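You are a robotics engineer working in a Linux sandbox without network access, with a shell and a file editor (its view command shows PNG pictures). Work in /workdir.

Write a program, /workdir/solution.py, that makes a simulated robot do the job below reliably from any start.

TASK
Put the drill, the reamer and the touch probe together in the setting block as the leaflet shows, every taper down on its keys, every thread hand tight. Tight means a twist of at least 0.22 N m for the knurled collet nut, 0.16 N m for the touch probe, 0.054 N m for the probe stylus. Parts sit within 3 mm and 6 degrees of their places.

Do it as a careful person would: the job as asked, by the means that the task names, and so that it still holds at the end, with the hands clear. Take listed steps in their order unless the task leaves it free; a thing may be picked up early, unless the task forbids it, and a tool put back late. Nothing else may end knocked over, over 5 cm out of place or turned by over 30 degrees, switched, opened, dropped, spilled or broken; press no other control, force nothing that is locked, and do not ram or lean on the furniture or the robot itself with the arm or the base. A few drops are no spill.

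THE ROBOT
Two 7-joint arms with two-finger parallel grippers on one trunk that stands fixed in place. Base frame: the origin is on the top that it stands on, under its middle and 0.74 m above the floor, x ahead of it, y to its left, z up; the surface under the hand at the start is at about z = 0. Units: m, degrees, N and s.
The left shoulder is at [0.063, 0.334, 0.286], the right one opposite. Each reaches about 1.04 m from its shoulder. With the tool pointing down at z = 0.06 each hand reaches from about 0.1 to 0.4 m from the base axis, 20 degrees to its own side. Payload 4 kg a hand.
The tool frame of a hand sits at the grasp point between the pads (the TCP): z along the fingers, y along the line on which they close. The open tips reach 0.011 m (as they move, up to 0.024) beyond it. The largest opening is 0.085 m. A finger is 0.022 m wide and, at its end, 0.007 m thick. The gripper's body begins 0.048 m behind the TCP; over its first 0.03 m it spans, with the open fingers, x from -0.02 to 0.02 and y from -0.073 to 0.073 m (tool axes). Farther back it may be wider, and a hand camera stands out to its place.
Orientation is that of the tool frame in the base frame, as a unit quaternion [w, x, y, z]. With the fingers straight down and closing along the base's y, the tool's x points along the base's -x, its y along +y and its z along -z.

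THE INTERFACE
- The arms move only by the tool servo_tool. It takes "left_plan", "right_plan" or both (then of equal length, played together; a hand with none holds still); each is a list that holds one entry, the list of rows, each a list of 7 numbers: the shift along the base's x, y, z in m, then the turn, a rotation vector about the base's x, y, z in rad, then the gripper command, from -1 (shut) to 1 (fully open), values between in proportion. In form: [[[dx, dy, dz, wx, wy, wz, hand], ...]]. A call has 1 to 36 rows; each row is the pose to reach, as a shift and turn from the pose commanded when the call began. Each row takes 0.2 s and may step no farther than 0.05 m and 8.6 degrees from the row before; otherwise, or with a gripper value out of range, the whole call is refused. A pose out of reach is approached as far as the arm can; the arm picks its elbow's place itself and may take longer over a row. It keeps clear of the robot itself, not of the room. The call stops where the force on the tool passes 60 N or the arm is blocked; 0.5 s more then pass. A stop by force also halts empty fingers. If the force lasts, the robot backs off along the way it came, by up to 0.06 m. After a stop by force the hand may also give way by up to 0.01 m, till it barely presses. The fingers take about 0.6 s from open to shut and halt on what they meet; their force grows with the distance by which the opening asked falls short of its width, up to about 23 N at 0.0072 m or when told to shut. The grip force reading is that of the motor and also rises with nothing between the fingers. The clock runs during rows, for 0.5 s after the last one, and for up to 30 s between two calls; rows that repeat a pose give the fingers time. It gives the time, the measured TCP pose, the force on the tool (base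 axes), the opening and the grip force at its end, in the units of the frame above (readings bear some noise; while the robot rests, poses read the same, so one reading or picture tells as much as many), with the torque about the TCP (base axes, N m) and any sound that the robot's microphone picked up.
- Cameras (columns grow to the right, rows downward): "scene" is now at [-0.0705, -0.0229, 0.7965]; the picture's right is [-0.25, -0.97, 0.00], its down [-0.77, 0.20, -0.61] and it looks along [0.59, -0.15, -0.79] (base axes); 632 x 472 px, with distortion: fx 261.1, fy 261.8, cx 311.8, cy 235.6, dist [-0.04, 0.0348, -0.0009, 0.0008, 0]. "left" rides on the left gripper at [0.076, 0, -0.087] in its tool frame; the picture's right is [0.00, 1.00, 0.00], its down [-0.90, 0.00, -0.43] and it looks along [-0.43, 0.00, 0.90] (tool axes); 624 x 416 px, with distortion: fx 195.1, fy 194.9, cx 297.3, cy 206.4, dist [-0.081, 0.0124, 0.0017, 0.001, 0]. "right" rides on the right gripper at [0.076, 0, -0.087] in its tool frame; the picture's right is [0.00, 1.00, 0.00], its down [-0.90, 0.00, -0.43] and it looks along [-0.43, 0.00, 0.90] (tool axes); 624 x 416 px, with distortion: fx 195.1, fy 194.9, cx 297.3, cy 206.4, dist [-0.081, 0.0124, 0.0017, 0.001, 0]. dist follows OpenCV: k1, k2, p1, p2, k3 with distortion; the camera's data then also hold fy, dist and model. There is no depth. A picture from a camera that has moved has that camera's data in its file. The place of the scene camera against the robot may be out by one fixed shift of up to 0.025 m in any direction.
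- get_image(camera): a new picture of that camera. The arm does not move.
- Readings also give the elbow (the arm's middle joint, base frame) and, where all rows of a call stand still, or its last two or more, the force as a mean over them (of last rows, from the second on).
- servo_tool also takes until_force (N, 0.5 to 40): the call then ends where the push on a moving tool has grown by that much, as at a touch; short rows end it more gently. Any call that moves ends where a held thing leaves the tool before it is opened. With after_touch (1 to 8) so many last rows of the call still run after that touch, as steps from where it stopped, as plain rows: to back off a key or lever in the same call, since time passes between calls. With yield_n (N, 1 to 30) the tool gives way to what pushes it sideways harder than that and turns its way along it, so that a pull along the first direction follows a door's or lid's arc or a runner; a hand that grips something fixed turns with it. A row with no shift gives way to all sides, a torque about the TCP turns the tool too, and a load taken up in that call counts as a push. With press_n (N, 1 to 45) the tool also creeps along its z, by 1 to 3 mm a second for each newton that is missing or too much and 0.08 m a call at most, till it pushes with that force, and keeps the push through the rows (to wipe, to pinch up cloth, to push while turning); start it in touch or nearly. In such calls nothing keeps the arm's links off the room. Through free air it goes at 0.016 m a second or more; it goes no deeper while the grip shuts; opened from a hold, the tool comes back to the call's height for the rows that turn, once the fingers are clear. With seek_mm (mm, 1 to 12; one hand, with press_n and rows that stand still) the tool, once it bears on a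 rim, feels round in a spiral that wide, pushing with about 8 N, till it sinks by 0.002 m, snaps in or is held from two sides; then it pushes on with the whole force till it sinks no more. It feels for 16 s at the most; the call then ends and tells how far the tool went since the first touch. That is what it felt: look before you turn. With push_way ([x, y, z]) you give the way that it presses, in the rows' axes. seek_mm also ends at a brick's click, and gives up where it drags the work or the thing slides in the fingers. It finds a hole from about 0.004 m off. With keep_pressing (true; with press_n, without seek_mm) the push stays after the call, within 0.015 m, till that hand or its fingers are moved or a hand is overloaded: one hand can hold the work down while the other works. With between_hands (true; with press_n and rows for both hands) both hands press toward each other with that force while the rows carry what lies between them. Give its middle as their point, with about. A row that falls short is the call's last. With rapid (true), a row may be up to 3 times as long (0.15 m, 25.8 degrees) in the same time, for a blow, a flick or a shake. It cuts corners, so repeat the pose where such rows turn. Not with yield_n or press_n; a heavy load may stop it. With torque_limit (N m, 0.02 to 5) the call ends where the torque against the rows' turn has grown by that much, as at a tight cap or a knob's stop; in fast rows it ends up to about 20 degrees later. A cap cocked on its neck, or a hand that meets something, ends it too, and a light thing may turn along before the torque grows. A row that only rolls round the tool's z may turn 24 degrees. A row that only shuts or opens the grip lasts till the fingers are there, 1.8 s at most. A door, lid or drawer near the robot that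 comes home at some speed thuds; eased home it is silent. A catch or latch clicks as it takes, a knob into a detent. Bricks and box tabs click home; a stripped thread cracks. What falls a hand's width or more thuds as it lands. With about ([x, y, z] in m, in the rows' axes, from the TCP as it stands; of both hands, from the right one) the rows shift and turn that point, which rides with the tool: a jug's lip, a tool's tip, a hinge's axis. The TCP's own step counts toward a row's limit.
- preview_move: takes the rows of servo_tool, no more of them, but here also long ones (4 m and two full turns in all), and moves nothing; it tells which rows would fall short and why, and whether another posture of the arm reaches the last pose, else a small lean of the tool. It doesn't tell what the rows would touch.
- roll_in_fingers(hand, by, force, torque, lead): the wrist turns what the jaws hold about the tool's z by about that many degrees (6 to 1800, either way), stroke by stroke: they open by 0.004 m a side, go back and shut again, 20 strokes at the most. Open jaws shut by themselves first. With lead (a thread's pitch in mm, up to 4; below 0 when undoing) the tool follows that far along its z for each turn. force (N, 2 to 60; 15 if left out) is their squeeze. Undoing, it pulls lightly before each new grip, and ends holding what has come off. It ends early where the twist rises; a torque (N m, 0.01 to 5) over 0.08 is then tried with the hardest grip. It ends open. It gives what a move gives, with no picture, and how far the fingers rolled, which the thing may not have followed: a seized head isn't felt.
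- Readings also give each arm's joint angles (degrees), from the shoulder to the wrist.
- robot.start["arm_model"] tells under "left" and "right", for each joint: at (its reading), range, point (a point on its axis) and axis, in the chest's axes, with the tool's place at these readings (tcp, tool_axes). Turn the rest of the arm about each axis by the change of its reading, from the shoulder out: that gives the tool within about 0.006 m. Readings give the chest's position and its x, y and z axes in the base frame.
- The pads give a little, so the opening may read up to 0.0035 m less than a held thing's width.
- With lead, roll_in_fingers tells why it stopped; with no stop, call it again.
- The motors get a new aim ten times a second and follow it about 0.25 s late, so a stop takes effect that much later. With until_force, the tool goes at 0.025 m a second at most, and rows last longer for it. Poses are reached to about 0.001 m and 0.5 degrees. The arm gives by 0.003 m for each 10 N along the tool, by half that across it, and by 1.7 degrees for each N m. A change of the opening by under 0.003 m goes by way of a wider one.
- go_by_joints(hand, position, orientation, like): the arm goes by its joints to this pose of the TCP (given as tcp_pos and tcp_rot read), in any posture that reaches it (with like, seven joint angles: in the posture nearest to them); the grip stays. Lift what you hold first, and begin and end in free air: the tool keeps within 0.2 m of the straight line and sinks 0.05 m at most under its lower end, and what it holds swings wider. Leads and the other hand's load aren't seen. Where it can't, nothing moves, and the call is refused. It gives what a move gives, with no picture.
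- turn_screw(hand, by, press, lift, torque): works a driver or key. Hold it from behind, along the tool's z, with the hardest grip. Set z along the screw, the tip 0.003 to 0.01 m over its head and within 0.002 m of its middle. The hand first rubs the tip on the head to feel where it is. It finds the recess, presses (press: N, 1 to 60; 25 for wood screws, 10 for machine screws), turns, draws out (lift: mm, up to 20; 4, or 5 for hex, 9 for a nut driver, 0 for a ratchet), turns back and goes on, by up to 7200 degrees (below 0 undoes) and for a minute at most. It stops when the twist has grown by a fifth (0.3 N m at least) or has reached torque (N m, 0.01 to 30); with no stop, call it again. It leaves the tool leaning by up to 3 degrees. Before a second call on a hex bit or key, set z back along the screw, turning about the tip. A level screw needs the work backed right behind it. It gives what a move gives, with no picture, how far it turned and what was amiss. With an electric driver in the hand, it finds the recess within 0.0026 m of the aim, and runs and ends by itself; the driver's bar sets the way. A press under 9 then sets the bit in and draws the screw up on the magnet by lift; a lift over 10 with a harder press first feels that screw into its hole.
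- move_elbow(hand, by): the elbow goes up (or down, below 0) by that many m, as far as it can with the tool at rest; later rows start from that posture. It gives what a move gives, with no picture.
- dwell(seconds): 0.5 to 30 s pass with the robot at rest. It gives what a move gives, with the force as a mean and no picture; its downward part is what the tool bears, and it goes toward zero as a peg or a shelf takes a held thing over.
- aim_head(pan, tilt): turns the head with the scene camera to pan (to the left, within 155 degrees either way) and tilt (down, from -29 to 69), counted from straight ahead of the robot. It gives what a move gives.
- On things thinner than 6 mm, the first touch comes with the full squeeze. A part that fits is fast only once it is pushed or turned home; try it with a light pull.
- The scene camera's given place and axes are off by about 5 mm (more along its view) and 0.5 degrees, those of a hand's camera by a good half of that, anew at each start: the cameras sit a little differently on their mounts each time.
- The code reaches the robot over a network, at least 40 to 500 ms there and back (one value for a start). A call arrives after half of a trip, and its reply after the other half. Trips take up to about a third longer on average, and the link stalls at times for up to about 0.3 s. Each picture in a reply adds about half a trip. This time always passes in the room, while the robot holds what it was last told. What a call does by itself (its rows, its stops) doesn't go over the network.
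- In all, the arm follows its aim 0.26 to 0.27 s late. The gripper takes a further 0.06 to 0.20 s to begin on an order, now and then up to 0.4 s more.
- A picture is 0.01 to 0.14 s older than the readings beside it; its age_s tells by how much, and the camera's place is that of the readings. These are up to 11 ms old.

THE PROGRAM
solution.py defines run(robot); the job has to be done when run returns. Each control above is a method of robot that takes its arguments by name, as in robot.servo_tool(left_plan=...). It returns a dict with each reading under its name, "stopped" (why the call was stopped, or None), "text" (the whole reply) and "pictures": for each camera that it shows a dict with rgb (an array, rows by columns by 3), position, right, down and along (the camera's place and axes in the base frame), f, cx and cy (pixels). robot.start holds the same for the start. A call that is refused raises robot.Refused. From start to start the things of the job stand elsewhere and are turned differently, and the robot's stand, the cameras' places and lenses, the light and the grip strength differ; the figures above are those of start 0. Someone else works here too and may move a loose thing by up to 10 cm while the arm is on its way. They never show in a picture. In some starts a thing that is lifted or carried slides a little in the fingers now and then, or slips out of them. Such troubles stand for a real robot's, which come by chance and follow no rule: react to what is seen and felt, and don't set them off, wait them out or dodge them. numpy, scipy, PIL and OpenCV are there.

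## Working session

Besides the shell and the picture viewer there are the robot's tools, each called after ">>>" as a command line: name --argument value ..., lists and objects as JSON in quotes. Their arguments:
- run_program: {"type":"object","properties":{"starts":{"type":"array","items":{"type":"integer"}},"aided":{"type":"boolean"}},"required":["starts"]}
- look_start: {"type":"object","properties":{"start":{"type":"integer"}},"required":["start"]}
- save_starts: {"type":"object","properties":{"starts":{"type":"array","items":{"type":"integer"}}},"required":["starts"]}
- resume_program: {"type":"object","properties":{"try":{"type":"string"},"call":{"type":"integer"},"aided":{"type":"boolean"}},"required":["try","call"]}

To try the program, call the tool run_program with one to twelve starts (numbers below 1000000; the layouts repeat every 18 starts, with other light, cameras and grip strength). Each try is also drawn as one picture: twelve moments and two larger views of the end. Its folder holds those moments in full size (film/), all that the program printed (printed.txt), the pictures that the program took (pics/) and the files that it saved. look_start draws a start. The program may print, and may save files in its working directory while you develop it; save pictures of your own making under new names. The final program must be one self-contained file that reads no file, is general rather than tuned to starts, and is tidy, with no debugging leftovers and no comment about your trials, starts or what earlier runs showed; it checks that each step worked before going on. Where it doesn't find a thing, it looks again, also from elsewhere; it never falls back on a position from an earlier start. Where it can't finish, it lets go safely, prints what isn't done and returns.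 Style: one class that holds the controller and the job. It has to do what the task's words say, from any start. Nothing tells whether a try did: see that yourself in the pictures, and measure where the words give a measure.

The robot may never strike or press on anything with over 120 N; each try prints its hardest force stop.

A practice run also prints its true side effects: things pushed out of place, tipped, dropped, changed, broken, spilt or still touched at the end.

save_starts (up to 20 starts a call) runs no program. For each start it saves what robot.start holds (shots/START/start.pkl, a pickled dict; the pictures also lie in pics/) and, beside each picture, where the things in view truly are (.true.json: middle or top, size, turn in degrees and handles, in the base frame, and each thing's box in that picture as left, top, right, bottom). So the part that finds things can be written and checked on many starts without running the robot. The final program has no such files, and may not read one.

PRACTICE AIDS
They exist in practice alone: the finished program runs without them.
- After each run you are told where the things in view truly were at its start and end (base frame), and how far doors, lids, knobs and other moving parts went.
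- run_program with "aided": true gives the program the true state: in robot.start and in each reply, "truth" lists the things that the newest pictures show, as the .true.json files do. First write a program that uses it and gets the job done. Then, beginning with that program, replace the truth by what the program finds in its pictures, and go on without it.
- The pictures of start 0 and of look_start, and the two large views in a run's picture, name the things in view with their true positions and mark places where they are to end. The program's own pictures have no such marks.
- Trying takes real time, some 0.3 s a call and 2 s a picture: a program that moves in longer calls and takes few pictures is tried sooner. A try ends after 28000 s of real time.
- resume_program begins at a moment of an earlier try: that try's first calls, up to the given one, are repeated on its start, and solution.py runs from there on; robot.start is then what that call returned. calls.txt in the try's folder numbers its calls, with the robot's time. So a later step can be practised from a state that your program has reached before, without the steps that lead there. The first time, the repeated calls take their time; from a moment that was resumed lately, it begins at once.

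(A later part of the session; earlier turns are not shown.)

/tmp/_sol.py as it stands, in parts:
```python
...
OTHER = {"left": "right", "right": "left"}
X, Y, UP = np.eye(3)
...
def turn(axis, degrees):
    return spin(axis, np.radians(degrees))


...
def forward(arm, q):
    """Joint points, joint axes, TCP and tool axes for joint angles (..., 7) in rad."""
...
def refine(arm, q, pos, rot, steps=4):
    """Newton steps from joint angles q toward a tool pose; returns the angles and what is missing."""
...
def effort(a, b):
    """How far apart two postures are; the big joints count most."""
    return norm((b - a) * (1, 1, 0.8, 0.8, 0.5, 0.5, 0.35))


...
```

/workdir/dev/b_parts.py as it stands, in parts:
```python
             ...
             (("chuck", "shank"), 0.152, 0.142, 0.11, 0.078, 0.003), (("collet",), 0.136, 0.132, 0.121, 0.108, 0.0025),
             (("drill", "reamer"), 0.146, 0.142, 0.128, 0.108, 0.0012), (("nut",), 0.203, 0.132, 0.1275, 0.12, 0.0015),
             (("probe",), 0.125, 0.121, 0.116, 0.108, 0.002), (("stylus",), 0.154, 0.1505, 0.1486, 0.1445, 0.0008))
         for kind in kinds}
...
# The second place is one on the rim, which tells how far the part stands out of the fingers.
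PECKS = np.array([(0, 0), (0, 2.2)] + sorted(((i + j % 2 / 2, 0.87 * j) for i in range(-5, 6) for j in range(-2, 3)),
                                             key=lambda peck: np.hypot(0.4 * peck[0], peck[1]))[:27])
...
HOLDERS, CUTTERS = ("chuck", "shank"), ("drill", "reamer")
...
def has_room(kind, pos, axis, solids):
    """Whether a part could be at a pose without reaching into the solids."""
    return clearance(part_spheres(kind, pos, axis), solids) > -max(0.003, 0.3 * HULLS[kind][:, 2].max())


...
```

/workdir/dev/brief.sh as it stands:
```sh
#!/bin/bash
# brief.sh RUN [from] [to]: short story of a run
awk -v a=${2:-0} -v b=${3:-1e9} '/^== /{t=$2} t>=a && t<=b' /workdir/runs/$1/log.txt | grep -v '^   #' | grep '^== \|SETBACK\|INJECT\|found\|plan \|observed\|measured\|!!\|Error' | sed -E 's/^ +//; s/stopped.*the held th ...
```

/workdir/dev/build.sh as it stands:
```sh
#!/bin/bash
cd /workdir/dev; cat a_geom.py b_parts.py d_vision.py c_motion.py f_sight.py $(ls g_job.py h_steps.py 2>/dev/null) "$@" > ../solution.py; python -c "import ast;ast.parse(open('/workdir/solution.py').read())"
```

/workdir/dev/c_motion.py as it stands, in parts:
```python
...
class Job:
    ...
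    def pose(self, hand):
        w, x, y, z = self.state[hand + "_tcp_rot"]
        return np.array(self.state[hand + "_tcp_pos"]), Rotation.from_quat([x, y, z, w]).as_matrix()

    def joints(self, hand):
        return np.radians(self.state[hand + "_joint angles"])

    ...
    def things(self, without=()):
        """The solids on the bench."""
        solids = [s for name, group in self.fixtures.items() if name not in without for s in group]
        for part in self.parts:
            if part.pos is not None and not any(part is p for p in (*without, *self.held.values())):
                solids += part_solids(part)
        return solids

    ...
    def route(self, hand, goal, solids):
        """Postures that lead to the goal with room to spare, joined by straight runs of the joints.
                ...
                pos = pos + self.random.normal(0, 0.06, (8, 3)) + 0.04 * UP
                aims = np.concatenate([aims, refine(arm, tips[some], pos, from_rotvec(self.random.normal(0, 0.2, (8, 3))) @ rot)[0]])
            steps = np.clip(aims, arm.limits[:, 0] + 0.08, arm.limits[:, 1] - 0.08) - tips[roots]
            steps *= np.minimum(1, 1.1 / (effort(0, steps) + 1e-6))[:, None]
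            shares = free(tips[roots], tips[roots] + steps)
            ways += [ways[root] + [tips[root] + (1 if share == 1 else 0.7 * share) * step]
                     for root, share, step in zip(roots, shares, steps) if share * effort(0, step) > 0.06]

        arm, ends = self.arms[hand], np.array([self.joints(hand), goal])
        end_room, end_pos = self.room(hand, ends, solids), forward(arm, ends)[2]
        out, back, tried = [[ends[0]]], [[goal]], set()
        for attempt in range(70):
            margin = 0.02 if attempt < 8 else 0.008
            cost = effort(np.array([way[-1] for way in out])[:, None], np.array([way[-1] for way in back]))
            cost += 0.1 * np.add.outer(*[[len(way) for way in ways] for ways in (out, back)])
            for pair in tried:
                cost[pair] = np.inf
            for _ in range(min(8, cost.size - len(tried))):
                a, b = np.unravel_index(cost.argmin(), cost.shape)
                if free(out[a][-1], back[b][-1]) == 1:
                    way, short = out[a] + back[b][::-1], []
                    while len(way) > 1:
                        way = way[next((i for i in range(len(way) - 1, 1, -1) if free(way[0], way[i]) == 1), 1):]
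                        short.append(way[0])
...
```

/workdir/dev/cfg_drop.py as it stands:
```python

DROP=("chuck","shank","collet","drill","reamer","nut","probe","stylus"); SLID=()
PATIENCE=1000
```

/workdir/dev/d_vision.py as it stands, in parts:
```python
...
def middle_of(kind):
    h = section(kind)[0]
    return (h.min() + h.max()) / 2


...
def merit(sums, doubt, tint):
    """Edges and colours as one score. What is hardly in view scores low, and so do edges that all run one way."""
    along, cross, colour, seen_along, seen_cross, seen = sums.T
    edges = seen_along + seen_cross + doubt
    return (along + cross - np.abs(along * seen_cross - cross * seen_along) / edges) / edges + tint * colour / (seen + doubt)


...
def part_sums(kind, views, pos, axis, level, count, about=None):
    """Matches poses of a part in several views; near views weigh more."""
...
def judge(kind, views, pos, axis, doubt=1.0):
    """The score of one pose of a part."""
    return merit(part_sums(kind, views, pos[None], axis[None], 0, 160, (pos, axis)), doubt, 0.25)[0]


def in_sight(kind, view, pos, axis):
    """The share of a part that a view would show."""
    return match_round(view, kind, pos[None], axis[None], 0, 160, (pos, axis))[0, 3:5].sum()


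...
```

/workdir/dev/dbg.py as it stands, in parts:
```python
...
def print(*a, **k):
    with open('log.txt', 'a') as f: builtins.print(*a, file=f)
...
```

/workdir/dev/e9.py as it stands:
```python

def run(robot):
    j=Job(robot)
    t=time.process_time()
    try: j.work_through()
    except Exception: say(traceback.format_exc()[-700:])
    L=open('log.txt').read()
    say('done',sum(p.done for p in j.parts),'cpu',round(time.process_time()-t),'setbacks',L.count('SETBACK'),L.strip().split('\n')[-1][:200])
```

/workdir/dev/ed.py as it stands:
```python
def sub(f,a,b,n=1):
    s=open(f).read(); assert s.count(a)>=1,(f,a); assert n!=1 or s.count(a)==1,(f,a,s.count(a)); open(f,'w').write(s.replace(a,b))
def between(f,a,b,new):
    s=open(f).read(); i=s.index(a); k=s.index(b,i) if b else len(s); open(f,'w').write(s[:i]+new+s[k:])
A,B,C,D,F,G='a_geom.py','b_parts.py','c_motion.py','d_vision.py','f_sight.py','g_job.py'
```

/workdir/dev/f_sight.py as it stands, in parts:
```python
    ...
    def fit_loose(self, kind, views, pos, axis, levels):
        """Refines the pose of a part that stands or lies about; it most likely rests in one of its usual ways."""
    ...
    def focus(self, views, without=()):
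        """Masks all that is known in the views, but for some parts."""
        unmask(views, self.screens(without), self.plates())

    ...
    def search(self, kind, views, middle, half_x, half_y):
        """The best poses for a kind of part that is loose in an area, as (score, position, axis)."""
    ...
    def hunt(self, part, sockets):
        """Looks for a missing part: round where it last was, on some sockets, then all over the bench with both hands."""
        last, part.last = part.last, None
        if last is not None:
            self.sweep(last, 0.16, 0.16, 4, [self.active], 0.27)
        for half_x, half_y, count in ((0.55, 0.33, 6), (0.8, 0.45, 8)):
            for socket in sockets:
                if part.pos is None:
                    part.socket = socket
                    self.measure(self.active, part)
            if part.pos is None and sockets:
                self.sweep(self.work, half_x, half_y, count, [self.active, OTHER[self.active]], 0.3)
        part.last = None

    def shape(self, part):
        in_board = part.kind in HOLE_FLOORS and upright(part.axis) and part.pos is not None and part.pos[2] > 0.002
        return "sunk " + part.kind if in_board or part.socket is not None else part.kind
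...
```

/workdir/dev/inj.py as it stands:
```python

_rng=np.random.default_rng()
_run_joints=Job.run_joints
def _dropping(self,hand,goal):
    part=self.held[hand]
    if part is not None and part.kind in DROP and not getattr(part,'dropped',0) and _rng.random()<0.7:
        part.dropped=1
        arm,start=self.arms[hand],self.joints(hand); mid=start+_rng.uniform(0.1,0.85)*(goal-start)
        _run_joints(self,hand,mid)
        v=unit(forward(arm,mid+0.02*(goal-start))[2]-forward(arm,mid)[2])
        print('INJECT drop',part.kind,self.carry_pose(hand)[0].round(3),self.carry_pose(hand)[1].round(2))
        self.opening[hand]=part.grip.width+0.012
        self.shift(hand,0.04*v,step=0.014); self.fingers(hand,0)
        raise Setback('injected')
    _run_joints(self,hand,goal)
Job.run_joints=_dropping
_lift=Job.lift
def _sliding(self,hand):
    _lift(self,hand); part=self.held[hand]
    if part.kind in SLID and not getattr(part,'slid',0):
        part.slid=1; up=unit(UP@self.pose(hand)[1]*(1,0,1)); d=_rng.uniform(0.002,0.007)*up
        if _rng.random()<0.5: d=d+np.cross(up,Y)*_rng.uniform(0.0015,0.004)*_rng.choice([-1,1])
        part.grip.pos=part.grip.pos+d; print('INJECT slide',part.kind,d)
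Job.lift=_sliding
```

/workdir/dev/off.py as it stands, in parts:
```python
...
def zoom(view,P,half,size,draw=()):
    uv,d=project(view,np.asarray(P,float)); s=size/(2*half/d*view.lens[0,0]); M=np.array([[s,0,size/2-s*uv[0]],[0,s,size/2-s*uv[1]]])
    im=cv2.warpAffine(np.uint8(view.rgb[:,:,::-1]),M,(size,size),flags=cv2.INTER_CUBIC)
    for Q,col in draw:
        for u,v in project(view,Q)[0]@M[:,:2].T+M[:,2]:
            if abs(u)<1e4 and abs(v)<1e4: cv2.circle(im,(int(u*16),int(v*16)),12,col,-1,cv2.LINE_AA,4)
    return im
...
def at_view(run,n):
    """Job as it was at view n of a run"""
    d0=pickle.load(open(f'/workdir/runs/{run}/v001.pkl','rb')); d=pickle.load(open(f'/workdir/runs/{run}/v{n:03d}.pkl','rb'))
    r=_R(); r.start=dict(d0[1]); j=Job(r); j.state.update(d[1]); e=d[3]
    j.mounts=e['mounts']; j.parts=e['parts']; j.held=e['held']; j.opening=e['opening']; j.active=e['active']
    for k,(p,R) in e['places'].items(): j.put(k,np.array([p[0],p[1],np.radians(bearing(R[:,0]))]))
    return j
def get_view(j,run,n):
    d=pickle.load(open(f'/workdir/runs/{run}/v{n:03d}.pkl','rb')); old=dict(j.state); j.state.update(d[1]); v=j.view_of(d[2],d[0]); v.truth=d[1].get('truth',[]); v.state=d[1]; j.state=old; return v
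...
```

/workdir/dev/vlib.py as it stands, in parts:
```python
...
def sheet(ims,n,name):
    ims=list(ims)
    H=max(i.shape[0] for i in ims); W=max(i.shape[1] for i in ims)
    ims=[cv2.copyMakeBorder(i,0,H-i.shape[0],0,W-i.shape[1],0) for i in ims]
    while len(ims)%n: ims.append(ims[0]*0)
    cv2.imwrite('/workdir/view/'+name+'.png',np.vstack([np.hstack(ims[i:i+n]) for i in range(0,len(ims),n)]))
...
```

```bash
cd /workdir/runs; awk '/^== /{t=$2} t>=653 && t<=772' 023_start7/log.txt | grep -v 'view\|review' | sed -E "s/'stopped': /S:/; s/\{'until_force': /uf/; s/^ +//" | cut -c1-165 | grep -A14 '^plan'
```

```text
plan collet right 20 0.03 2.7 0.037 7.2 plan_seat
#282 t670.3 r 2r [0.0,0.0,0.0] 0d  -> [185.1,-344.0,77.6] F[0.2,0.8,0.1] Mz0.03 o36.9 
#283 t673.8 r go_by_joints  -> [195.8,-363.2,53.9] F[-0.4,0.5,-1.0] Mz0.01 o36.9 
hover 0.22 0.26 1.0 [-0.2875 -0.1443 -0.0087] err [-0.4, -2.6, 0.8] tilt 82/83
#285 t676.7 r 2r [4.8,42.3,-22.1] 0d uf8} -> [200.5,-319.5,33.5] F[-0.4,0.7,-0.3] Mz-0.01 o36.9 
#286 t677.8 r 2r [0.8,4.8,-4.9] 0d uf8} -> [201.9,-314.6,28.3] F[0.5,-1.0,-0.6] Mz0.0 o36.9 
#287 t678.8 r 2r [-0.0,4.3,-1.9] 0d uf8} -> [201.7,-310.9,26.1] F[0.4,-1.0,0.9] Mz0.03 o36.9 
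#288 t680.2 r 2r [0.0,0.0,0.0] 0d  -> [201.7,-310.9,26.1] F[0.2,-0.5,0.5] Mz0.0 o0.1 
#289 t681.6 r 2r [0.0,0.0,0.0] 0d  -> [201.7,-311.0,26.1] F[-0.3,0.1,0.7] Mz-0.01 o39.0 
#290 t683.0 r 4r [-7.0,-53.2,26.9] 0d  -> [194.4,-365.5,51.5] F[-0.5,0.0,-0.4] Mz0.0 o39.0 
SETBACK the collet is not between the fingers 
== 683.0 4
#291 t684.5 r 2r [0.0,0.0,0.0] 0d  -> [195.1,-365.0,51.4] F[0.1,-0.3,-0.3] Mz0.02 o85.2 
#292 t687.6 r 12r [59.6,97.1,131.6] 67d  -> [254.2,-267.7,182.0] F[0.0,0.0,0.1] Mz0.0 o85.2 
#294 t690.4 r 9r [17.6,-190.0,1.0] 45d  -> [272.4,-458.5,183.9] F[1.1,1.4,0.1] Mz0.02 o85.2 
--
plan collet left 75 0.03 2.5 0.045 4.5 plan_seat
#315 t751.6 l 2r [0.0,0.0,0.0] 0d  -> [213.0,-255.3,105.4] F[-0.2,-0.3,0.8] Mz-0.02 o45.0 
#316 t756.2 l 18r [137.8,71.4,489.2] 114d  -> [349.6,-183.9,597.0] F[-0.5,0.6,-0.5] Mz-0.02 o45.0 
#317 t760.4 l 18r [-151.5,-106.4,-503.1] 65d  -> [198.6,-288.0,91.7] F[-0.4,-0.3,-0.6] Mz0.02 o45.0 
hover 0.24 0.29 1.0 [ 0.6613  1.018  -0.2633] err [-1.0, -0.8, 0.7] tilt 83/83
#319 t763.2 l 2r [0.7,1.9,-47.2] 3d uf8} -> [198.7,-287.0,46.2] F[0.9,-0.1,0.3] Mz0.0 o45.0 
#320 t764.4 l 2r [1.1,1.7,-8.6] 0d uf8} -> [200.0,-285.0,37.2] F[-0.3,0.3,0.7] Mz0.01 o45.0 
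#321 t765.4 l 2r [0.1,0.3,-4.6] 0d uf8} -> [200.2,-284.1,33.2] F[0.5,1.2,0.5] Mz-0.02 o45.0 
#322 t766.9 l 2r [0.0,0.0,0.0] 0d  -> [200.2,-284.2,33.3] F[-0.6,-0.3,1.0] Mz0.0 o23.5 
in hand collet 75 2.5 believed err [-1.0, -0.5, -0.8] tilt 83/83
#324 t768.9 l 6r [0.0,0.0,30.0] 0d uf25} -> [201.3,-285.6,63.4] F[0.0,0.5,-0.4] Mz-0.01 o23.5 
#325 t770.3 l 4r [0.0,0.0,60.0] 0d  -> [201.0,-285.3,123.4] F[0.0,-0.3,0.2] Mz-0.04 o0.1 
INJECT slide collet [ 0.0029  0.     -0.0036]
== 770.3 4
SETBACK the collet has slipped out 
--
plan collet left 160 0.02 6.1 0.045 8.7 plan_aside
#344 t830.7 l 2r [0.0,0.0,0.0] 0d  -> [236.7,-325.1,93.2] F[0.3,-0.1,0.0] Mz0.01 o45.1 
#345 t841.6 l go_by_joints  -> [216.0,-323.4,88.6] F[-0.4,0.1,0.2] Mz-0.01 o45.1 
hover 0.3 0.32 1.0 [-0.148   0.0209  0.    ] err [-0.2, -0.4, 0.0] tilt 180/180
#347 t844.5 l 2r [-17.1,0.0,-45.3] 0d uf8} -> [198.3,-323.0,42.0] F[0.2,0.0,0.3] Mz0.0 o45.1 
#348 t845.5 l 2r [-1.8,-0.4,-5.3] 0d uf8} -> [196.6,-323.8,37.6] F[-1.0,-0.6,0.0] Mz0.01 o45.1 
#349 t846.6 l 2r [-1.8,0.4,-5.6] 0d uf8} -> [195.5,-322.7,31.7] F[-0.3,0.0,0.2] Mz-0.01 o45.1 
#350 t847.8 l 2r [0.0,0.0,0.0] 0d  -> [194.8,-322.9,31.8] F[0.4,-0.2,0.3] Mz0.01 o23.2 
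in hand collet 160 6.1 believed err [-0.2, -0.1, 0.1] tilt 180/180
#352 t849.9 l 6r [0.0,0.0,30.0] 0d uf25} -> [195.2,-323.8,61.6] F[0.6,-0.8,-0.6] Mz-0.01 o23.2 
#353 t851.3 l 4r [0.0,0.0,60.0] 0d  -> [195.2,-322.9,121.1] F[-0.3,-0.2,-0.4] Mz0.0 o23.2 
!! go_by_joints it found no way there; nothing moved
#354 t854.7 l go_by_joints  -> [382.4,-439.9,170.6] F[-0.2,1.1,-0.4] Mz0.02 o23.2 
#355 t857.6 l go_by_joints  -> [453.8,-558.4,370.9] F[0.1,-0.1,-0.5] Mz0.01 o23.2 
#356 t861.6 l go_by_joints  -> [453.9,-557.9,120.4] F[0.2,-0.6,-0.1] Mz-0.01 o23.2 
```

```bash
cd /workdir/dev; python - <<'E'
from ed import *
sub(B,'(("nut",), 0.203, 0.132, 0.1275, 0.12, 0.0015)','(("nut",), 0.203, 0.132, 0.1275, 0.12, 0.0012)')
sub(B,'0.116, 0.108, 0.002)','0.116, 0.108, 0.0016)')
sub(B,'0.1445, 0.0008)','0.1445, 0.0011)')
sub(B,'(0, 2.2)]','(0, 3)]')
sub(F,'''[self.active, OTHER[self.active]], 0.3)
        part.last = None
''','''[self.active, OTHER[self.active]], 0.3)
        part.last = None
        if part.pos is None and sockets:
            self.fumbles.clear()
''')
E
cd ../runs; python - <<'E'
import glob,re
for f in sorted(glob.glob('02[13]*/log.txt')):
    out=[];held=None
    for l in open(f):
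        if 'in hand' in l:
            if held is None: held=[l.split()[2],0,None,0]
            else: out.append(f"{held[0][:3]} {held[1]:.0f}/{held[3]-held[2]:.0f}s"); held=None
        if 'SETBACK' in l or l.startswith('   plan'): held=None
        m=re.search(r' t([\d.]+) .*-> \[(.*?)\]',l)
        if m and held:
            held[1]=max(held[1],float(m[2].split(',')[2])); held[2]=held[2] or float(m[1]); held[3]=float(m[1])
    print(f[:11],', '.join(out))
E
grep -h -B3 'SETBACK.*\(slipped\|left\)' 019*/log.txt 021*/log.txt | cut -c1-140
```

```text
021_start0/ chu 398/10s, sha 418/11s, chu 229/5s, chu 444/9s, col 207/4s, col 207/5s, dri 250/5s, rea 241/5s, nut 302/6s, nut 257/4s, pro 179/4s, sty 210/4s
021_start13 chu 230/8s, chu 387/20s, sha 440/13s, col 207/4s, col 230/5s, dri 250/5s, rea 255/6s, nut 256/6s, nut 282/7s, nut 257/5s, pro 179/4s, sty 210/4s
021_start14 chu 231/9s, chu 282/16s, sha 190/13s, col 229/6s, col 207/5s, dri 250/5s, rea 240/5s, nut 258/6s, nut 258/5s, pro 178/4s, sty 209/4s
021_start5/ chu 231/12s, sha 441/9s, chu 189/13s, col 206/5s, col 206/4s, dri 250/5s, rea 239/6s, nut 257/5s, nut 258/5s, pro 264/7s, sty 211/4s
023_start10 chu 424/10s, chu 254/10s, sha 214/11s, col 207/5s, col 203/4s, dri 243/5s, rea 234/4s, nut 282/8s, nut 254/4s, pro 171/5s, sty 206/4s
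023_start6/ chu 418/11s, chu 280/10s, sha 428/12s, col 204/5s, col 200/4s, dri 242/5s, rea 236/5s, nut 254/8s, nut 250/6s, pro 212/6s, sty 202/4s
023_start7/ chu 188/14s, chu 293/12s, sha 438/9s, col 200/4s, col 371/12s, col 236/8s, dri 246/5s, rea 232/4s, nut 252/4s, nut 252/4s, pro 175/4s, sty 206/4s
023_start9/ chu 195/13s, chu 281/15s, sha 281/13s, col 204/5s, col 205/5s, dri 484/9s, rea 232/6s, nut 509/8s, nut 249/4s, pro 173/5s, sty 207/5s
   #104 t268.2 r 4r [0.0,0.0,60.0] 0d  -> [72.2,-153.4,134.5] F[0.4,0.6,-5.1] Mz0.0 o46.0 
   #105 t273.8 r go_by_joints  -> [109.1,-140.4,258.0] F[-0.1,-0.9,-4.2] Mz0.0 o46.0 
   #106 t280.6 r go_by_joints  -> [378.2,-207.8,183.6] F[0.8,-0.5,-0.1] Mz0.01 o0.2 {'stopped': 'stopped (right hand): the held thing left t
SETBACK the right arm stopped: stopped (right hand): the held thing left the tool; the commanded pose is now the measured one
--
   hover 0.16 -0.13 0.74 [-0.0608 -0.0766 -0.2094] err [97.4, 18.6, 3.1] tilt 91/75
SETBACK the chuck has moved
== chuck 1 283.8
SETBACK the left arm finds no way
== chuck 1 283.8
SETBACK the left arm finds no way
== chuck 1 283.8
SETBACK the left arm finds no way
--
   #184 t401.0 l 4r [0.0,0.0,60.0] 0d  -> [384.9,-102.9,121.1] F[0.4,-0.2,-4.7] Mz-0.02 o45.4 
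== 401.0 2
   #185 t403.2 l go_by_joints  -> [398.1,-116.9,288.3] F[-0.5,1.1,4.1] Mz-0.02 o0.0 {'stopped': 'stopped (left hand): the held thing left th
SETBACK the left arm stopped: stopped (left hand): the held thing left the tool; the commanded pose is now the measured one
--
   in hand nut 0 0.0 believed err [0.4, 0.1, 0.5] tilt 0/0
   #436 t957.0 l 6r [0.0,0.0,30.0] 0d {'until_force': 25} -> [190.7,-260.2,63.6] F[-0.4,0.4,-0.6] Mz-0.01 o42.1 
   #437 t958.7 l 4r [0.0,0.0,60.0] 0d  -> [190.6,-259.8,124.0] F[0.9,-0.5,0.1] Mz-0.01 o0.3 {'stopped': 'stopped in row 4 (left hand): the h
SETBACK the left arm stopped: stopped in row 4 (left hand): the held thing left the tool; the commanded pose is now the measured one
```

```bash
cd /workdir/dev; python - <<'E'
from ed import *
sub(C,'''            cost = effort(np.array([way[-1] for way in out])[:, None], np.array([way[-1] for way in back]))
            cost += 0.1 * np.add.outer(*[[len(way) for way in ways] for ways in (out, back)])
''','''            cost = effort(np.array([way[-1] for way in out])[:, None], np.array([way[-1] for way in back]))
            cost += np.add.outer(detours(out), detours(back))
''')
sub(C,'''        arm, ends = self.arms[hand], np.array([self.joints(hand), goal])
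''','''        def detours(ways):
            """A cost for ways with many turns, and for those that carry a part high."""
            heights = forward(arm, [way[-1] for way in ways])[2][:, 2]
            return 0.1 * np.array([len(way) for way in ways]) + 3 * heights * (self.held[hand] is not None)

        arm, ends = self.arms[hand], np.array([self.joints(hand), goal])
''')
E
cat > t27.py <<'E'
from off import *
import re
# carry routes: highest TCP and time to plan
for run in sys.argv[1:]:
    L=open(f'/workdir/runs/{run}/log.txt').read().split('\n')
    ns=[int(L[i-1].split()[1]) for i,l in enumerate(L) if 'in hand' in l and 'view' in L[i-1]]
    out=[]
    for a,b in zip(ns,ns[1:]):
        j=at_view(run,a); k=at_view(run,b); h=j.active
        if b!=a+1 or j.held[h].kind not in (*HOLDERS,'nut'): continue
        j.parked={OTHER[h]}; pos,rot=j.pose(h); q=refine(j.arms[h],j.joints(h),pos+0.09*UP,rot,6)[0]; j.state[h+'_joint angles']=np.degrees(q)
        t=time.process_time()
        try: way=[q]+j.route(h,k.joints(h),j.things())
        except Setback: out.append('none'); continue
        z=max(forward(j.arms[h],np.linspace(x,y,20))[2][:,2].max() for x,y in zip(way,way[1:]))
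        out.append(f"{j.held[h].kind[:3]} {z*1000:.0f}/{len(way)-1}/{time.process_time()-t:.1f}s")
    print(run,', '.join(out))
E
python t27.py 021_start0 021_start13 023_start6 023_start9 023_start10; sed -i 's/+ 3 \* heights/+ 0 * heights/' c_motion.py; python t27.py 021_start0 021_start13 023_start6 023_start9 023_start10;  sed -i 's/+ 0 \* heights/+ 3 * heights/' c_motion.py
```

```text
021_start0 chu 338/2/0.2s, sha 190/2/0.1s, chu 228/2/0.1s, chu 350/3/0.2s, nut 297/2/0.1s, nut 258/1/0.0s
021_start13 chu 230/2/0.1s, chu 277/4/1.0s, sha 351/3/0.2s, nut 256/2/0.1s, nut 216/2/0.1s, nut 257/1/0.0s
023_start6 chu 280/2/0.1s, chu 281/2/0.2s, sha 277/2/0.1s, nut 294/2/0.1s, nut 250/2/0.1s
023_start9 chu 195/2/0.1s, chu 352/2/0.2s, sha 352/3/0.1s, nut 296/2/0.1s, nut 250/1/0.0s
023_start10 chu 348/2/0.1s, chu 283/3/0.4s, sha 190/2/0.1s, nut 253/2/0.1s, nut 254/1/0.0s
021_start0 chu 398/2/0.1s, sha 418/2/0.1s, chu 228/2/0.1s, chu 440/2/0.1s, nut 297/2/0.1s, nut 258/1/0.0s
021_start13 chu 230/2/0.1s, chu 365/4/1.0s, sha 441/3/0.2s, nut 256/2/0.1s, nut 286/2/0.1s, nut 257/1/0.0s
023_start6 chu 416/2/0.1s, chu 281/2/0.1s, sha 425/2/0.1s, nut 254/2/0.1s, nut 494/2/0.1s
023_start9 chu 195/2/0.1s, chu 282/3/0.2s, sha 282/3/0.1s, nut 509/2/0.1s, nut 250/1/0.0s
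023_start10 chu 425/2/0.1s, chu 283/3/0.5s, sha 213/2/0.1s, nut 282/2/0.1s, nut 254/1/0.0s
```

```bash
cd /workdir/dev; echo '
DROP=("collet","drill","reamer","stylus"); SLID=(); PATIENCE=1300' > cfg_drop.py; ./build.sh dbg.py inj.py cfg_drop.py e9.py
```

```text
(no output)
```

>>> run_program --starts '[11,15,16,17]' --aided true

```text
start 11: the program ran to its end; ended at 1419 s after 549 calls; force stops 0; side effects: tl collet is still touched; picture: runs/024_start11/film.png
truly, at the start (base frame, m): collet chuck middle [0.432, -0.106, 0.023], turned -54.0 degrees; collet middle [0.075, -0.201, 0.017], turned -151.0 degrees; collet chuck middle [0.289, -0.313, 0.02], turned -55.0 degrees; collet middle [0.268, -0.346, 0.017], turned -100.0 degrees; twist drill middle [0.622, -0.406, 0.049], turned -70.0 degrees; reamer middle [0.566, -0.427, 0.042], turned -70.0 degrees; probe shank middle [0.311, 0.087, 0.019], turned -111.0 degrees; knurled collet nut middle [0.373, -0.059, 0.014], turned -44.0 degrees; knurled collet nut middle [0.315, -0.403, 0.014], turned -137.0 degrees; touch probe middle [0.253, -0.207, 0.021], turned -171.0 degrees; probe stylus middle [0.51, -0.447, 0.043], turned -70.0 degrees; tool board middle [0.566, -0.427, 0.011], turned -70.0 degrees; leaflet middle [0.724, -0.232, 0.133], turned -55.0 degrees
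truly, at the end (base frame, m): collet chuck middle [0.308, -0.117, 0.073], turned 137.0 degrees; collet middle [0.177, -0.155, 0.107], turned 5.0 degrees; collet chuck middle [0.378, -0.188, 0.073], turned -44.0 degrees; collet middle [0.322, -0.182, 0.029], turned -104.0 degrees; twist drill middle [0.622, -0.406, 0.049], turned -70.0 degrees; reamer middle [0.566, -0.427, 0.042], turned -70.0 degrees; probe shank middle [0.449, -0.258, 0.068], turned 137.0 degrees; knurled collet nut middle [0.373, -0.059, 0.014], turned -44.0 degrees; knurled collet nut middle [0.315, -0.403, 0.014], turned -137.0 degrees; touch probe middle [0.253, -0.207, 0.021], turned -171.0 degrees; probe stylus middle [0.51, -0.447, 0.043], turned -70.0 degrees; taper carrier middle [0.177, -0.028, 0.037], turned -45.0 degrees
done 3 cpu 295 setbacks 36 The hands are not clear (the collet cannot be brought to its place as it is held).

start 15: the program ran to its end; ended at 1832 s after 568 calls; force stops 0; side effects: none; picture: runs/024_start15/film.png
truly, at the start (base frame, m): collet chuck middle [0.243, -0.118, 0.026], turned -43.0 degrees; collet middle [0.291, -0.277, 0.017], turned 50.0 degrees; collet chuck middle [0.155, 0.128, 0.023], turned -177.0 degrees; collet middle [0.179, -0.223, 0.017], turned 110.0 degrees; twist drill middle [0.53, -0.306, 0.049], turned -52.0 degrees; reamer middle [0.483, -0.343, 0.042], turned -52.0 degrees; probe shank middle [0.401, -0.067, 0.019], turned 90.0 degrees; knurled collet nut middle [0.278, -0.436, 0.014], turned -33.0 degrees; knurled collet nut middle [0.357, 0.018, 0.014], turned 135.0 degrees; touch probe middle [0.167, -0.118, 0.021], turned 177.0 degrees; probe stylus middle [0.436, -0.38, 0.043], turned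 -52.0 degrees; leaflet middle [0.725, -0.219, 0.133], turned -43.0 degrees; taper carrier middle [0.229, 0.092, 0.037], turned -52.0 degrees
truly, at the end (base frame, m): collet chuck middle [0.307, -0.116, 0.073], turned 134.0 degrees; collet middle [0.262, -0.109, 0.029], turned 28.0 degrees; collet chuck middle [0.237, -0.046, 0.073], turned 137.0 degrees; collet middle [0.236, -0.046, 0.125], turned -1.0 degrees; twist drill middle [0.53, -0.306, 0.049], turned -52.0 degrees; reamer middle [0.483, -0.343, 0.042], turned -52.0 degrees; probe shank middle [0.378, -0.188, 0.068], turned -43.0 degrees; knurled collet nut middle [0.278, -0.436, 0.014], turned -33.0 degrees; knurled collet nut middle [0.357, 0.018, 0.014], turned 135.0 degrees; touch probe middle [0.167, -0.118, 0.021], turned 177.0 degrees
done 4 cpu 1228 setbacks 10 Not done (the collet cannot be gripped where it is): collet on socket 2, drill on socket 1, reamer on socket 2, nut on socket 1, nut on socket 2, probe on socket 3, stylus on socket 3.

start 16: the program ran to its end; ended at 1954 s after 705 calls; force stops 0; side effects: none; picture: runs/024_start16/film.png
truly, at the start (base frame, m): collet chuck middle [0.134, 0.041, 0.023], turned -135.0 degrees; collet middle [0.341, -0.393, 0.017], turned 3.0 degrees; collet chuck middle [0.211, -0.287, 0.023], turned -46.0 degrees; collet middle [0.273, -0.195, 0.017], turned 153.0 degrees; twist drill middle [0.613, -0.356, 0.049], turned -45.0 degrees; reamer middle [0.57, -0.398, 0.042], turned -45.0 degrees; probe shank middle [0.405, -0.095, 0.023], turned 115.0 degrees; knurled collet nut middle [0.151, -0.236, 0.014], turned 157.0 degrees; knurled collet nut middle [0.453, -0.351, 0.014], turned -40.0 degrees; touch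 probe middle [0.335, -0.271, 0.021], turned 47.0 degrees; probe stylus middle [0.528, -0.44, 0.043], turned -45.0 degrees; tool board middle [0.57, -0.398, 0.011], turned -45.0 degrees; leaflet middle [0.758, -0.22, 0.133], turned -49.0 degrees
truly, at the end (base frame, m): collet chuck middle [0.307, -0.116, 0.073], turned 134.0 degrees; collet middle [0.307, -0.116, 0.125], turned -142.0 degrees; collet chuck middle [0.378, -0.187, 0.073], turned -46.0 degrees; collet middle [0.378, -0.188, 0.125], turned 75.0 degrees; twist drill middle [0.307, -0.116, 0.153], turned -3.0 degrees; reamer middle [0.378, -0.188, 0.146], turned -148.0 degrees; probe shank middle [0.449, -0.258, 0.068], turned 134.0 degrees; knurled collet nut middle [0.307, -0.116, 0.133], turned 71.0 degrees; knurled collet nut middle [0.378, -0.187, 0.133], turned -34.0 degrees; touch probe middle [0.449, -0.258, 0.129], turned 30.0 degrees; probe stylus middle [0.449, -0.258, 0.172], turned -18.0 degrees
done 11 cpu 243 setbacks 4 All parts are seated and the threads are tight.

start 17: the program ran to its end; ended at 3638 s after 1385 calls; force stops 0; side effects: none; picture: runs/024_start17/film.png
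truly, at the start (base frame, m): collet chuck middle [0.056, -0.156, 0.023], turned -42.0 degrees; collet middle [0.34, -0.334, 0.017], turned -146.0 degrees; collet chuck middle [0.42, -0.025, 0.023], turned 39.0 degrees; collet middle [0.409, -0.297, 0.017], turned -27.0 degrees; twist drill middle [0.518, -0.378, 0.049], turned -56.0 degrees; reamer middle [0.469, -0.412, 0.042], turned -56.0 degrees; probe shank middle [0.194, -0.289, 0.019], turned 133.0 degrees; knurled collet nut middle [0.495, -0.052, 0.014], turned -144.0 degrees; knurled collet nut middle [0.261, -0.198, 0.014], turned -42.0 degrees; touch probe middle [0.492, -0.58, 0.021], turned -90.0 degrees; probe stylus middle [0.419, -0.446, 0.043], turned -56.0 degrees; tool board middle [0.469, -0.412, 0.011], turned -56.0 degrees; leaflet middle [0.708, -0.259, 0.133], turned -52.0 degrees
truly, at the end (base frame, m): collet chuck middle [0.378, -0.188, 0.073], turned -46.0 degrees; collet chuck middle [0.308, -0.117, 0.073], turned -44.0 degrees; twist drill middle [0.307, -0.117, 0.153], turned -33.0 degrees; reamer middle [0.378, -0.187, 0.146], turned -11.0 degrees; probe shank middle [0.449, -0.258, 0.068], turned -44.0 degrees; knurled collet nut middle [0.308, -0.117, 0.133], turned -166.0 degrees; knurled collet nut middle [0.378, -0.188, 0.133], turned -82.0 degrees; touch probe middle [0.449, -0.258, 0.129], turned -29.0 degrees; probe stylus middle [0.432, -0.307, 0.012], turned 150.0 degrees
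done 10 cpu 556 setbacks 17 Not done (the stylus was not found): stylus on socket 3.
```

```bash
cd /workdir/dev; ./brief.sh 024_start11 500 | cut -c1-2200; echo; ./brief.sh 024_start15 500 | cut -c1-2600
```

```text
@528;INJECT drop collet [ 0.107 -0.177  0.056] [ 0.02 -0.04  1.  ];! injected ;@533;found collet 0.16 err [-0,-0,0] 83/83;obs collet 0.27 err [-0,-1,0] 0/0;plan collet left 0 0.03 0.0 0.045 0.8 seat;@584;INJECT drop collet [ 0.325 -0.189  0.151] [0.02 0.01 1.  ];! injected ;@589;meas collet 0.08 0.104 err [-14,63,92] 0/0;meas collet 0.09 0.104 err [-14,63,92] 0/0;meas collet 0.1 0.104 err [-14,63,92] 0/0;meas collet 0.1 0.104 err [56,-6,92] 0/0;meas collet 0.13 0.104 err [56,-6,92] 0/0;meas collet 0.08 0.104 err [-14,63,92] 0/0;meas collet 0.11 0.104 err [-14,63,92] 0/0;meas collet 0.09 0.104 err [56,-6,92] 0/0;meas collet 0.08 0.104 err [56,-6,92] 0/0;meas collet 0.11 0.104 err [56,-6,92] 0/0;obs collet 0.25 err [-1,-0,2] 78/83;plan collet left 60 0.03 2.2 0.045 3.6 seat;! the collet has slipped out ;@982;meas collet 0.09 0.104 err [-14,63,92] 0/0;meas collet 0.1 0.104 err [-14,63,92] 0/0;meas collet 0.15 0.104 err [56,-6,92] 0/0;meas collet 0.14 0.104 err [56,-6,92] 0/0;found collet 0.19 err [-0,-1,0] 180/180;meas collet 0.1 0.104 err [-14,63,92] 0/0;meas collet 0.07 0.104 err [-14,63,92] 0/0;meas collet 0.11 0.104 err [-14,63,92] 0/0;meas collet 0.16 0.104 err [56,-6,92] 0/0;meas collet 0.1 0.104 err [56,-6,92] 0/0;meas collet 0.11 0.104 err [56,-6,92] 0/0;obs collet 0.31 err [0,-1,0] 180/180;plan collet right 160 0.02 6.1 0.045 9.0 aside;! the collet cannot be brought to its place as it is held ;@1373;! the collet cannot be brought to its place as it is held ;@1374;! the collet cannot be brought to its place as it is held ;@1376;! the collet cannot be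 brought to its place as it is held ;@1377;! the collet cannot be brought to its place as it is held ;@1378;! the collet cannot be brought to its place as it is held ;@1380;! the collet cannot be brought to its place as it is held ;@1381;! the collet cannot be brought to its place as it is held ;@1382;! the collet cannot be brought to its place as it is held ;@1384;! the collet cannot be brought to its place as it is held ;@1385;! the collet cannot be brought to its place as it is held ;@1386;! the collet cannot be brought to its place as it is held ;@1387;! the collet cannot be brought to its place as it is hel

@520;INJECT drop collet [ 0.198 -0.19   0.108] [-0. -0.  1.];! injected ;@525;found collet 0.24 err [0,0,0] 82/83;obs collet 0.27 err [0,-0,0] 0/0;plan collet left 0 0.03 0.0 0.045 0.6 seat;@578;INJECT drop collet [ 0.264 -0.112  0.15 ] [0.01 0.   1.  ];! injected ;@584;meas collet 0.13 0.104 err [-24,62,92] 0/0;meas collet 0.11 0.104 err [-24,62,92] 0/0;meas collet 0.12 0.104 err [-24,62,92] 0/0;meas collet 0.08 0.104 err [46,-7,92] 0/0;meas collet 0.1 0.104 err [46,-7,92] 0/0;meas collet 0.12 0.104 err [46,-7,92] 0/0;meas collet 0.1 0.104 err [-24,62,92] 0/0;meas collet 0.04 0.1225 err [46,-7,110] 0/0;meas collet 0.06 0.104 err [46,-7,92] 0/0;meas collet 0.07 0.104 err [46,-7,92] 0/0;! the right arm finds no way ;@804;meas collet 0.11 0.104 err [-24,62,92] 0/0;meas collet 0.08 0.104 err [-24,62,92] 0/0;meas collet 0.08 0.1045 err [46,-7,92] 0/0;meas collet 0.08 0.104 err [46,-7,92] 0/0;meas collet 0.07 0.104 err [46,-7,92] 0/0;meas collet 0.15 0.104 err [-24,62,92] 0/0;meas collet 0.11 0.104 err [-24,62,92] 0/0;meas collet 0.08 0.104 err [46,-7,92] 0/0;found collet 0.13 err [-302,652,-16] 92/0;obs collet 0.29 err [1,1,0] 82/83;plan collet right 60 0.03 2.2 0.045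 4.7 seat;@1254;@1279;meas collet 0.22 0.108 err [1,-0,0] 0/0;meas collet 0.32 0.109 err [1,-0,1] 0/0;@1308;meas collet 0.14 0.1075 err [1,-0,-0] 0/0;meas collet 0.22 0.108 err [1,-0,0] 0/0;@1319;obs collet 0.12 err [-279,598,-111] 95/0;found collet 0.13 err [-180,629,-113] 83/0;@1369;obs collet 0.09 err [-193,626,-107] 84/0;found collet 0.13 err [-244,621,-113] 82/0;@1413;obs collet 0.11 err [-236,603,-113] 84/0;found collet 0.16 err [-220,741,-108] 180/0;@1436;obs collet 0.12 err [-220,738,-113] 82/0;! the collet cannot be gripped where it is ;@1477;obs collet 0.09 err [-205,729,-108] 180/0;found collet 0.16 err [-146,661,-112] 91/0;! the collet cannot be gripped where it is ;@1522;obs collet 0.14 err [-133,653,-113] 84/0;! the collet cannot be gripped where it is ;@1567;obs collet 0.09 err [-81,641,-113] 84/0;found collet 0.14 err [-213,729,-113] 84/0;! the collet cannot be gripped where it is ;@1604;obs collet 0.11 err [-180,730,-113] 84/0;! the collet cannot be gripped where it is ;@1641;found collet 0.14 err [-228,622,-113] 84/0;obs collet 0.11 err [-216,602,-113] 82/0;found collet 0.14 err [-205,746,-108] 180/0;@1731;obs collet 0.11 err [-219,738,-113] 82/0;found collet 0.14 err [-187,687,-111] 74/0;! the collet cannot be gripped where it is ;@1783;obs collet 0.12 err [-197,671,-113] 83/0;! the collet cannot be gripped where it is ;@1819;
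```

```bash
cd /workdir/dev; cat > t28.py <<'E'
from off import *
# score at a true pose in the views of a hunt: run, t0, kind, x y z(middle), tilt, nviews
run,t0,kind=sys.argv[1],float(sys.argv[2]),sys.argv[3]; m=np.array(list(map(float,sys.argv[4:7]))); nv=int(sys.argv[8])
L=open(f'/workdir/runs/{run}/log.txt').read().split('\n')
i=[k for k,l in enumerate(L) if l.startswith('== ') and float(l.split()[1])>=t0][0]
ns=[int(x.split()[1]) for x in L[i:] if x.startswith('   view')][:nv]
j=at_view(run,ns[0]); views=[get_view(j,run,n) for n in ns]; j.focus(views)
tilt=float(sys.argv[7])
axes=turn(UP,np.arange(0,360,5))@turn(Y,tilt-90)@X; pos=m-middle_of(kind)*axes
k=np.argmax(merit(part_sums(kind,views,pos,axes,1,160),1,.3)); pos,ax=j.fit_loose(kind,views,pos[k],axes[k],(1,1,0,0,0))
print('fit',pos+middle_of(kind)*ax,ax,'score4',judge(kind,views[:4],pos,ax),'all',judge(kind,views,pos,ax),'room',has_room(kind,pos,ax,j.things()))
print([(n,round(in_sight(kind,v,pos,ax),2),round(judge(kind,[v],pos,ax,0.05),2)) for n,v in zip(ns,views)])
for s,p,a in j.search(kind,views[:4],m,0.16,0.16)[:4]: print(round(s,3),p+middle_of(kind)*a,a)
ims=[]
for v in views[:12]:
    w=Thing(**vars(v)); w.rgb=v.rgb*(0.6+0.4*v.open[...,None]); ims.append(zoom(w,m,0.07,200))
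sheet(ims,6,'a')
E
python t28.py 024_start11 588 collet 0.322 -0.182 0.029 0 12; cp ../view/a.png ../view/b.png;  python t28.py 024_start15 583 collet 0.262 -0.109 0.029 0 12; python -c "
import cv2,numpy as np
cv2.imwrite('/workdir/view/a.png',np.vstack([cv2.imread('/workdir/view/b.png'),cv2.imread('/workdir/view/a.png')]))"
```

```text
fit [ 0.3224 -0.1832  0.029 ] [0. 0. 1.] score4 0.3365981198098943 all 0.40598495076381197 room False
[(57, np.float64(0.73), np.float64(0.41)), (58, np.float64(0.63), np.float64(0.21)), (59, np.float64(0.82), np.float64(0.58)), (60, np.float64(0.86), np.float64(0.39)), (61, np.float64(0.91), np.float64(0.3)), (62, np.float64(0.55), np.float64(0.42)), (63, np.float64(0.16), np.float64(0.08)), (64, np.float64(0.85), np.float64(0.36)), (65, np.float64(0.83), np.float64(0.6)), (66, np.float64(0.77), np.float64(0.46)), (67, np.float64(0.7), np.float64(0.56)), (68, np.float64(0.0), np.float64(0.0))]
0.069 [ 0.3002 -0.2032  0.0117] [0.5654 0.8159 0.1214]
0.068 [ 0.3003 -0.2032  0.0115] [0.5508 0.828  0.1049]
0.0 [ 0.3224 -0.183   0.029 ] [0. 0. 1.]
0.0 [ 0.3295 -0.3825  0.017 ] [0. 0. 1.]
fit [ 0.2626 -0.1088  0.029 ] [0. 0. 1.] score4 0.2694935098641319 all 0.33816060356482996 room False
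[(60, np.float64(0.77), np.float64(0.4)), (61, np.float64(0.56), np.float64(0.3)), (62, np.float64(0.78), np.float64(0.16)), (63, np.float64(0.94), np.float64(0.37)), (64, np.float64(0.67), np.float64(0.23)), (65, np.float64(0.73), np.float64(0.38)), (66, np.float64(0.32), np.float64(0.24)), (67, np.float64(0.67), np.float64(0.34)), (68, np.float64(1.0), np.float64(0.46)), (69, np.float64(0.0), np.float64(0.0)), (70, np.float64(0.0), np.float64(0.0)), (71, np.float64(0.67), np.float64(0.41))]
0.064 [0.2603 0.0244 0.017 ] [ 0.  0. -1.]
0.064 [0.2605 0.0242 0.017 ] [ 0.  0. -1.]
0.047 [0.2603 0.0257 0.017 ] [0. 0. 1.]
0.046 [0.2599 0.0259 0.017 ] [0. 0. 1.]
```

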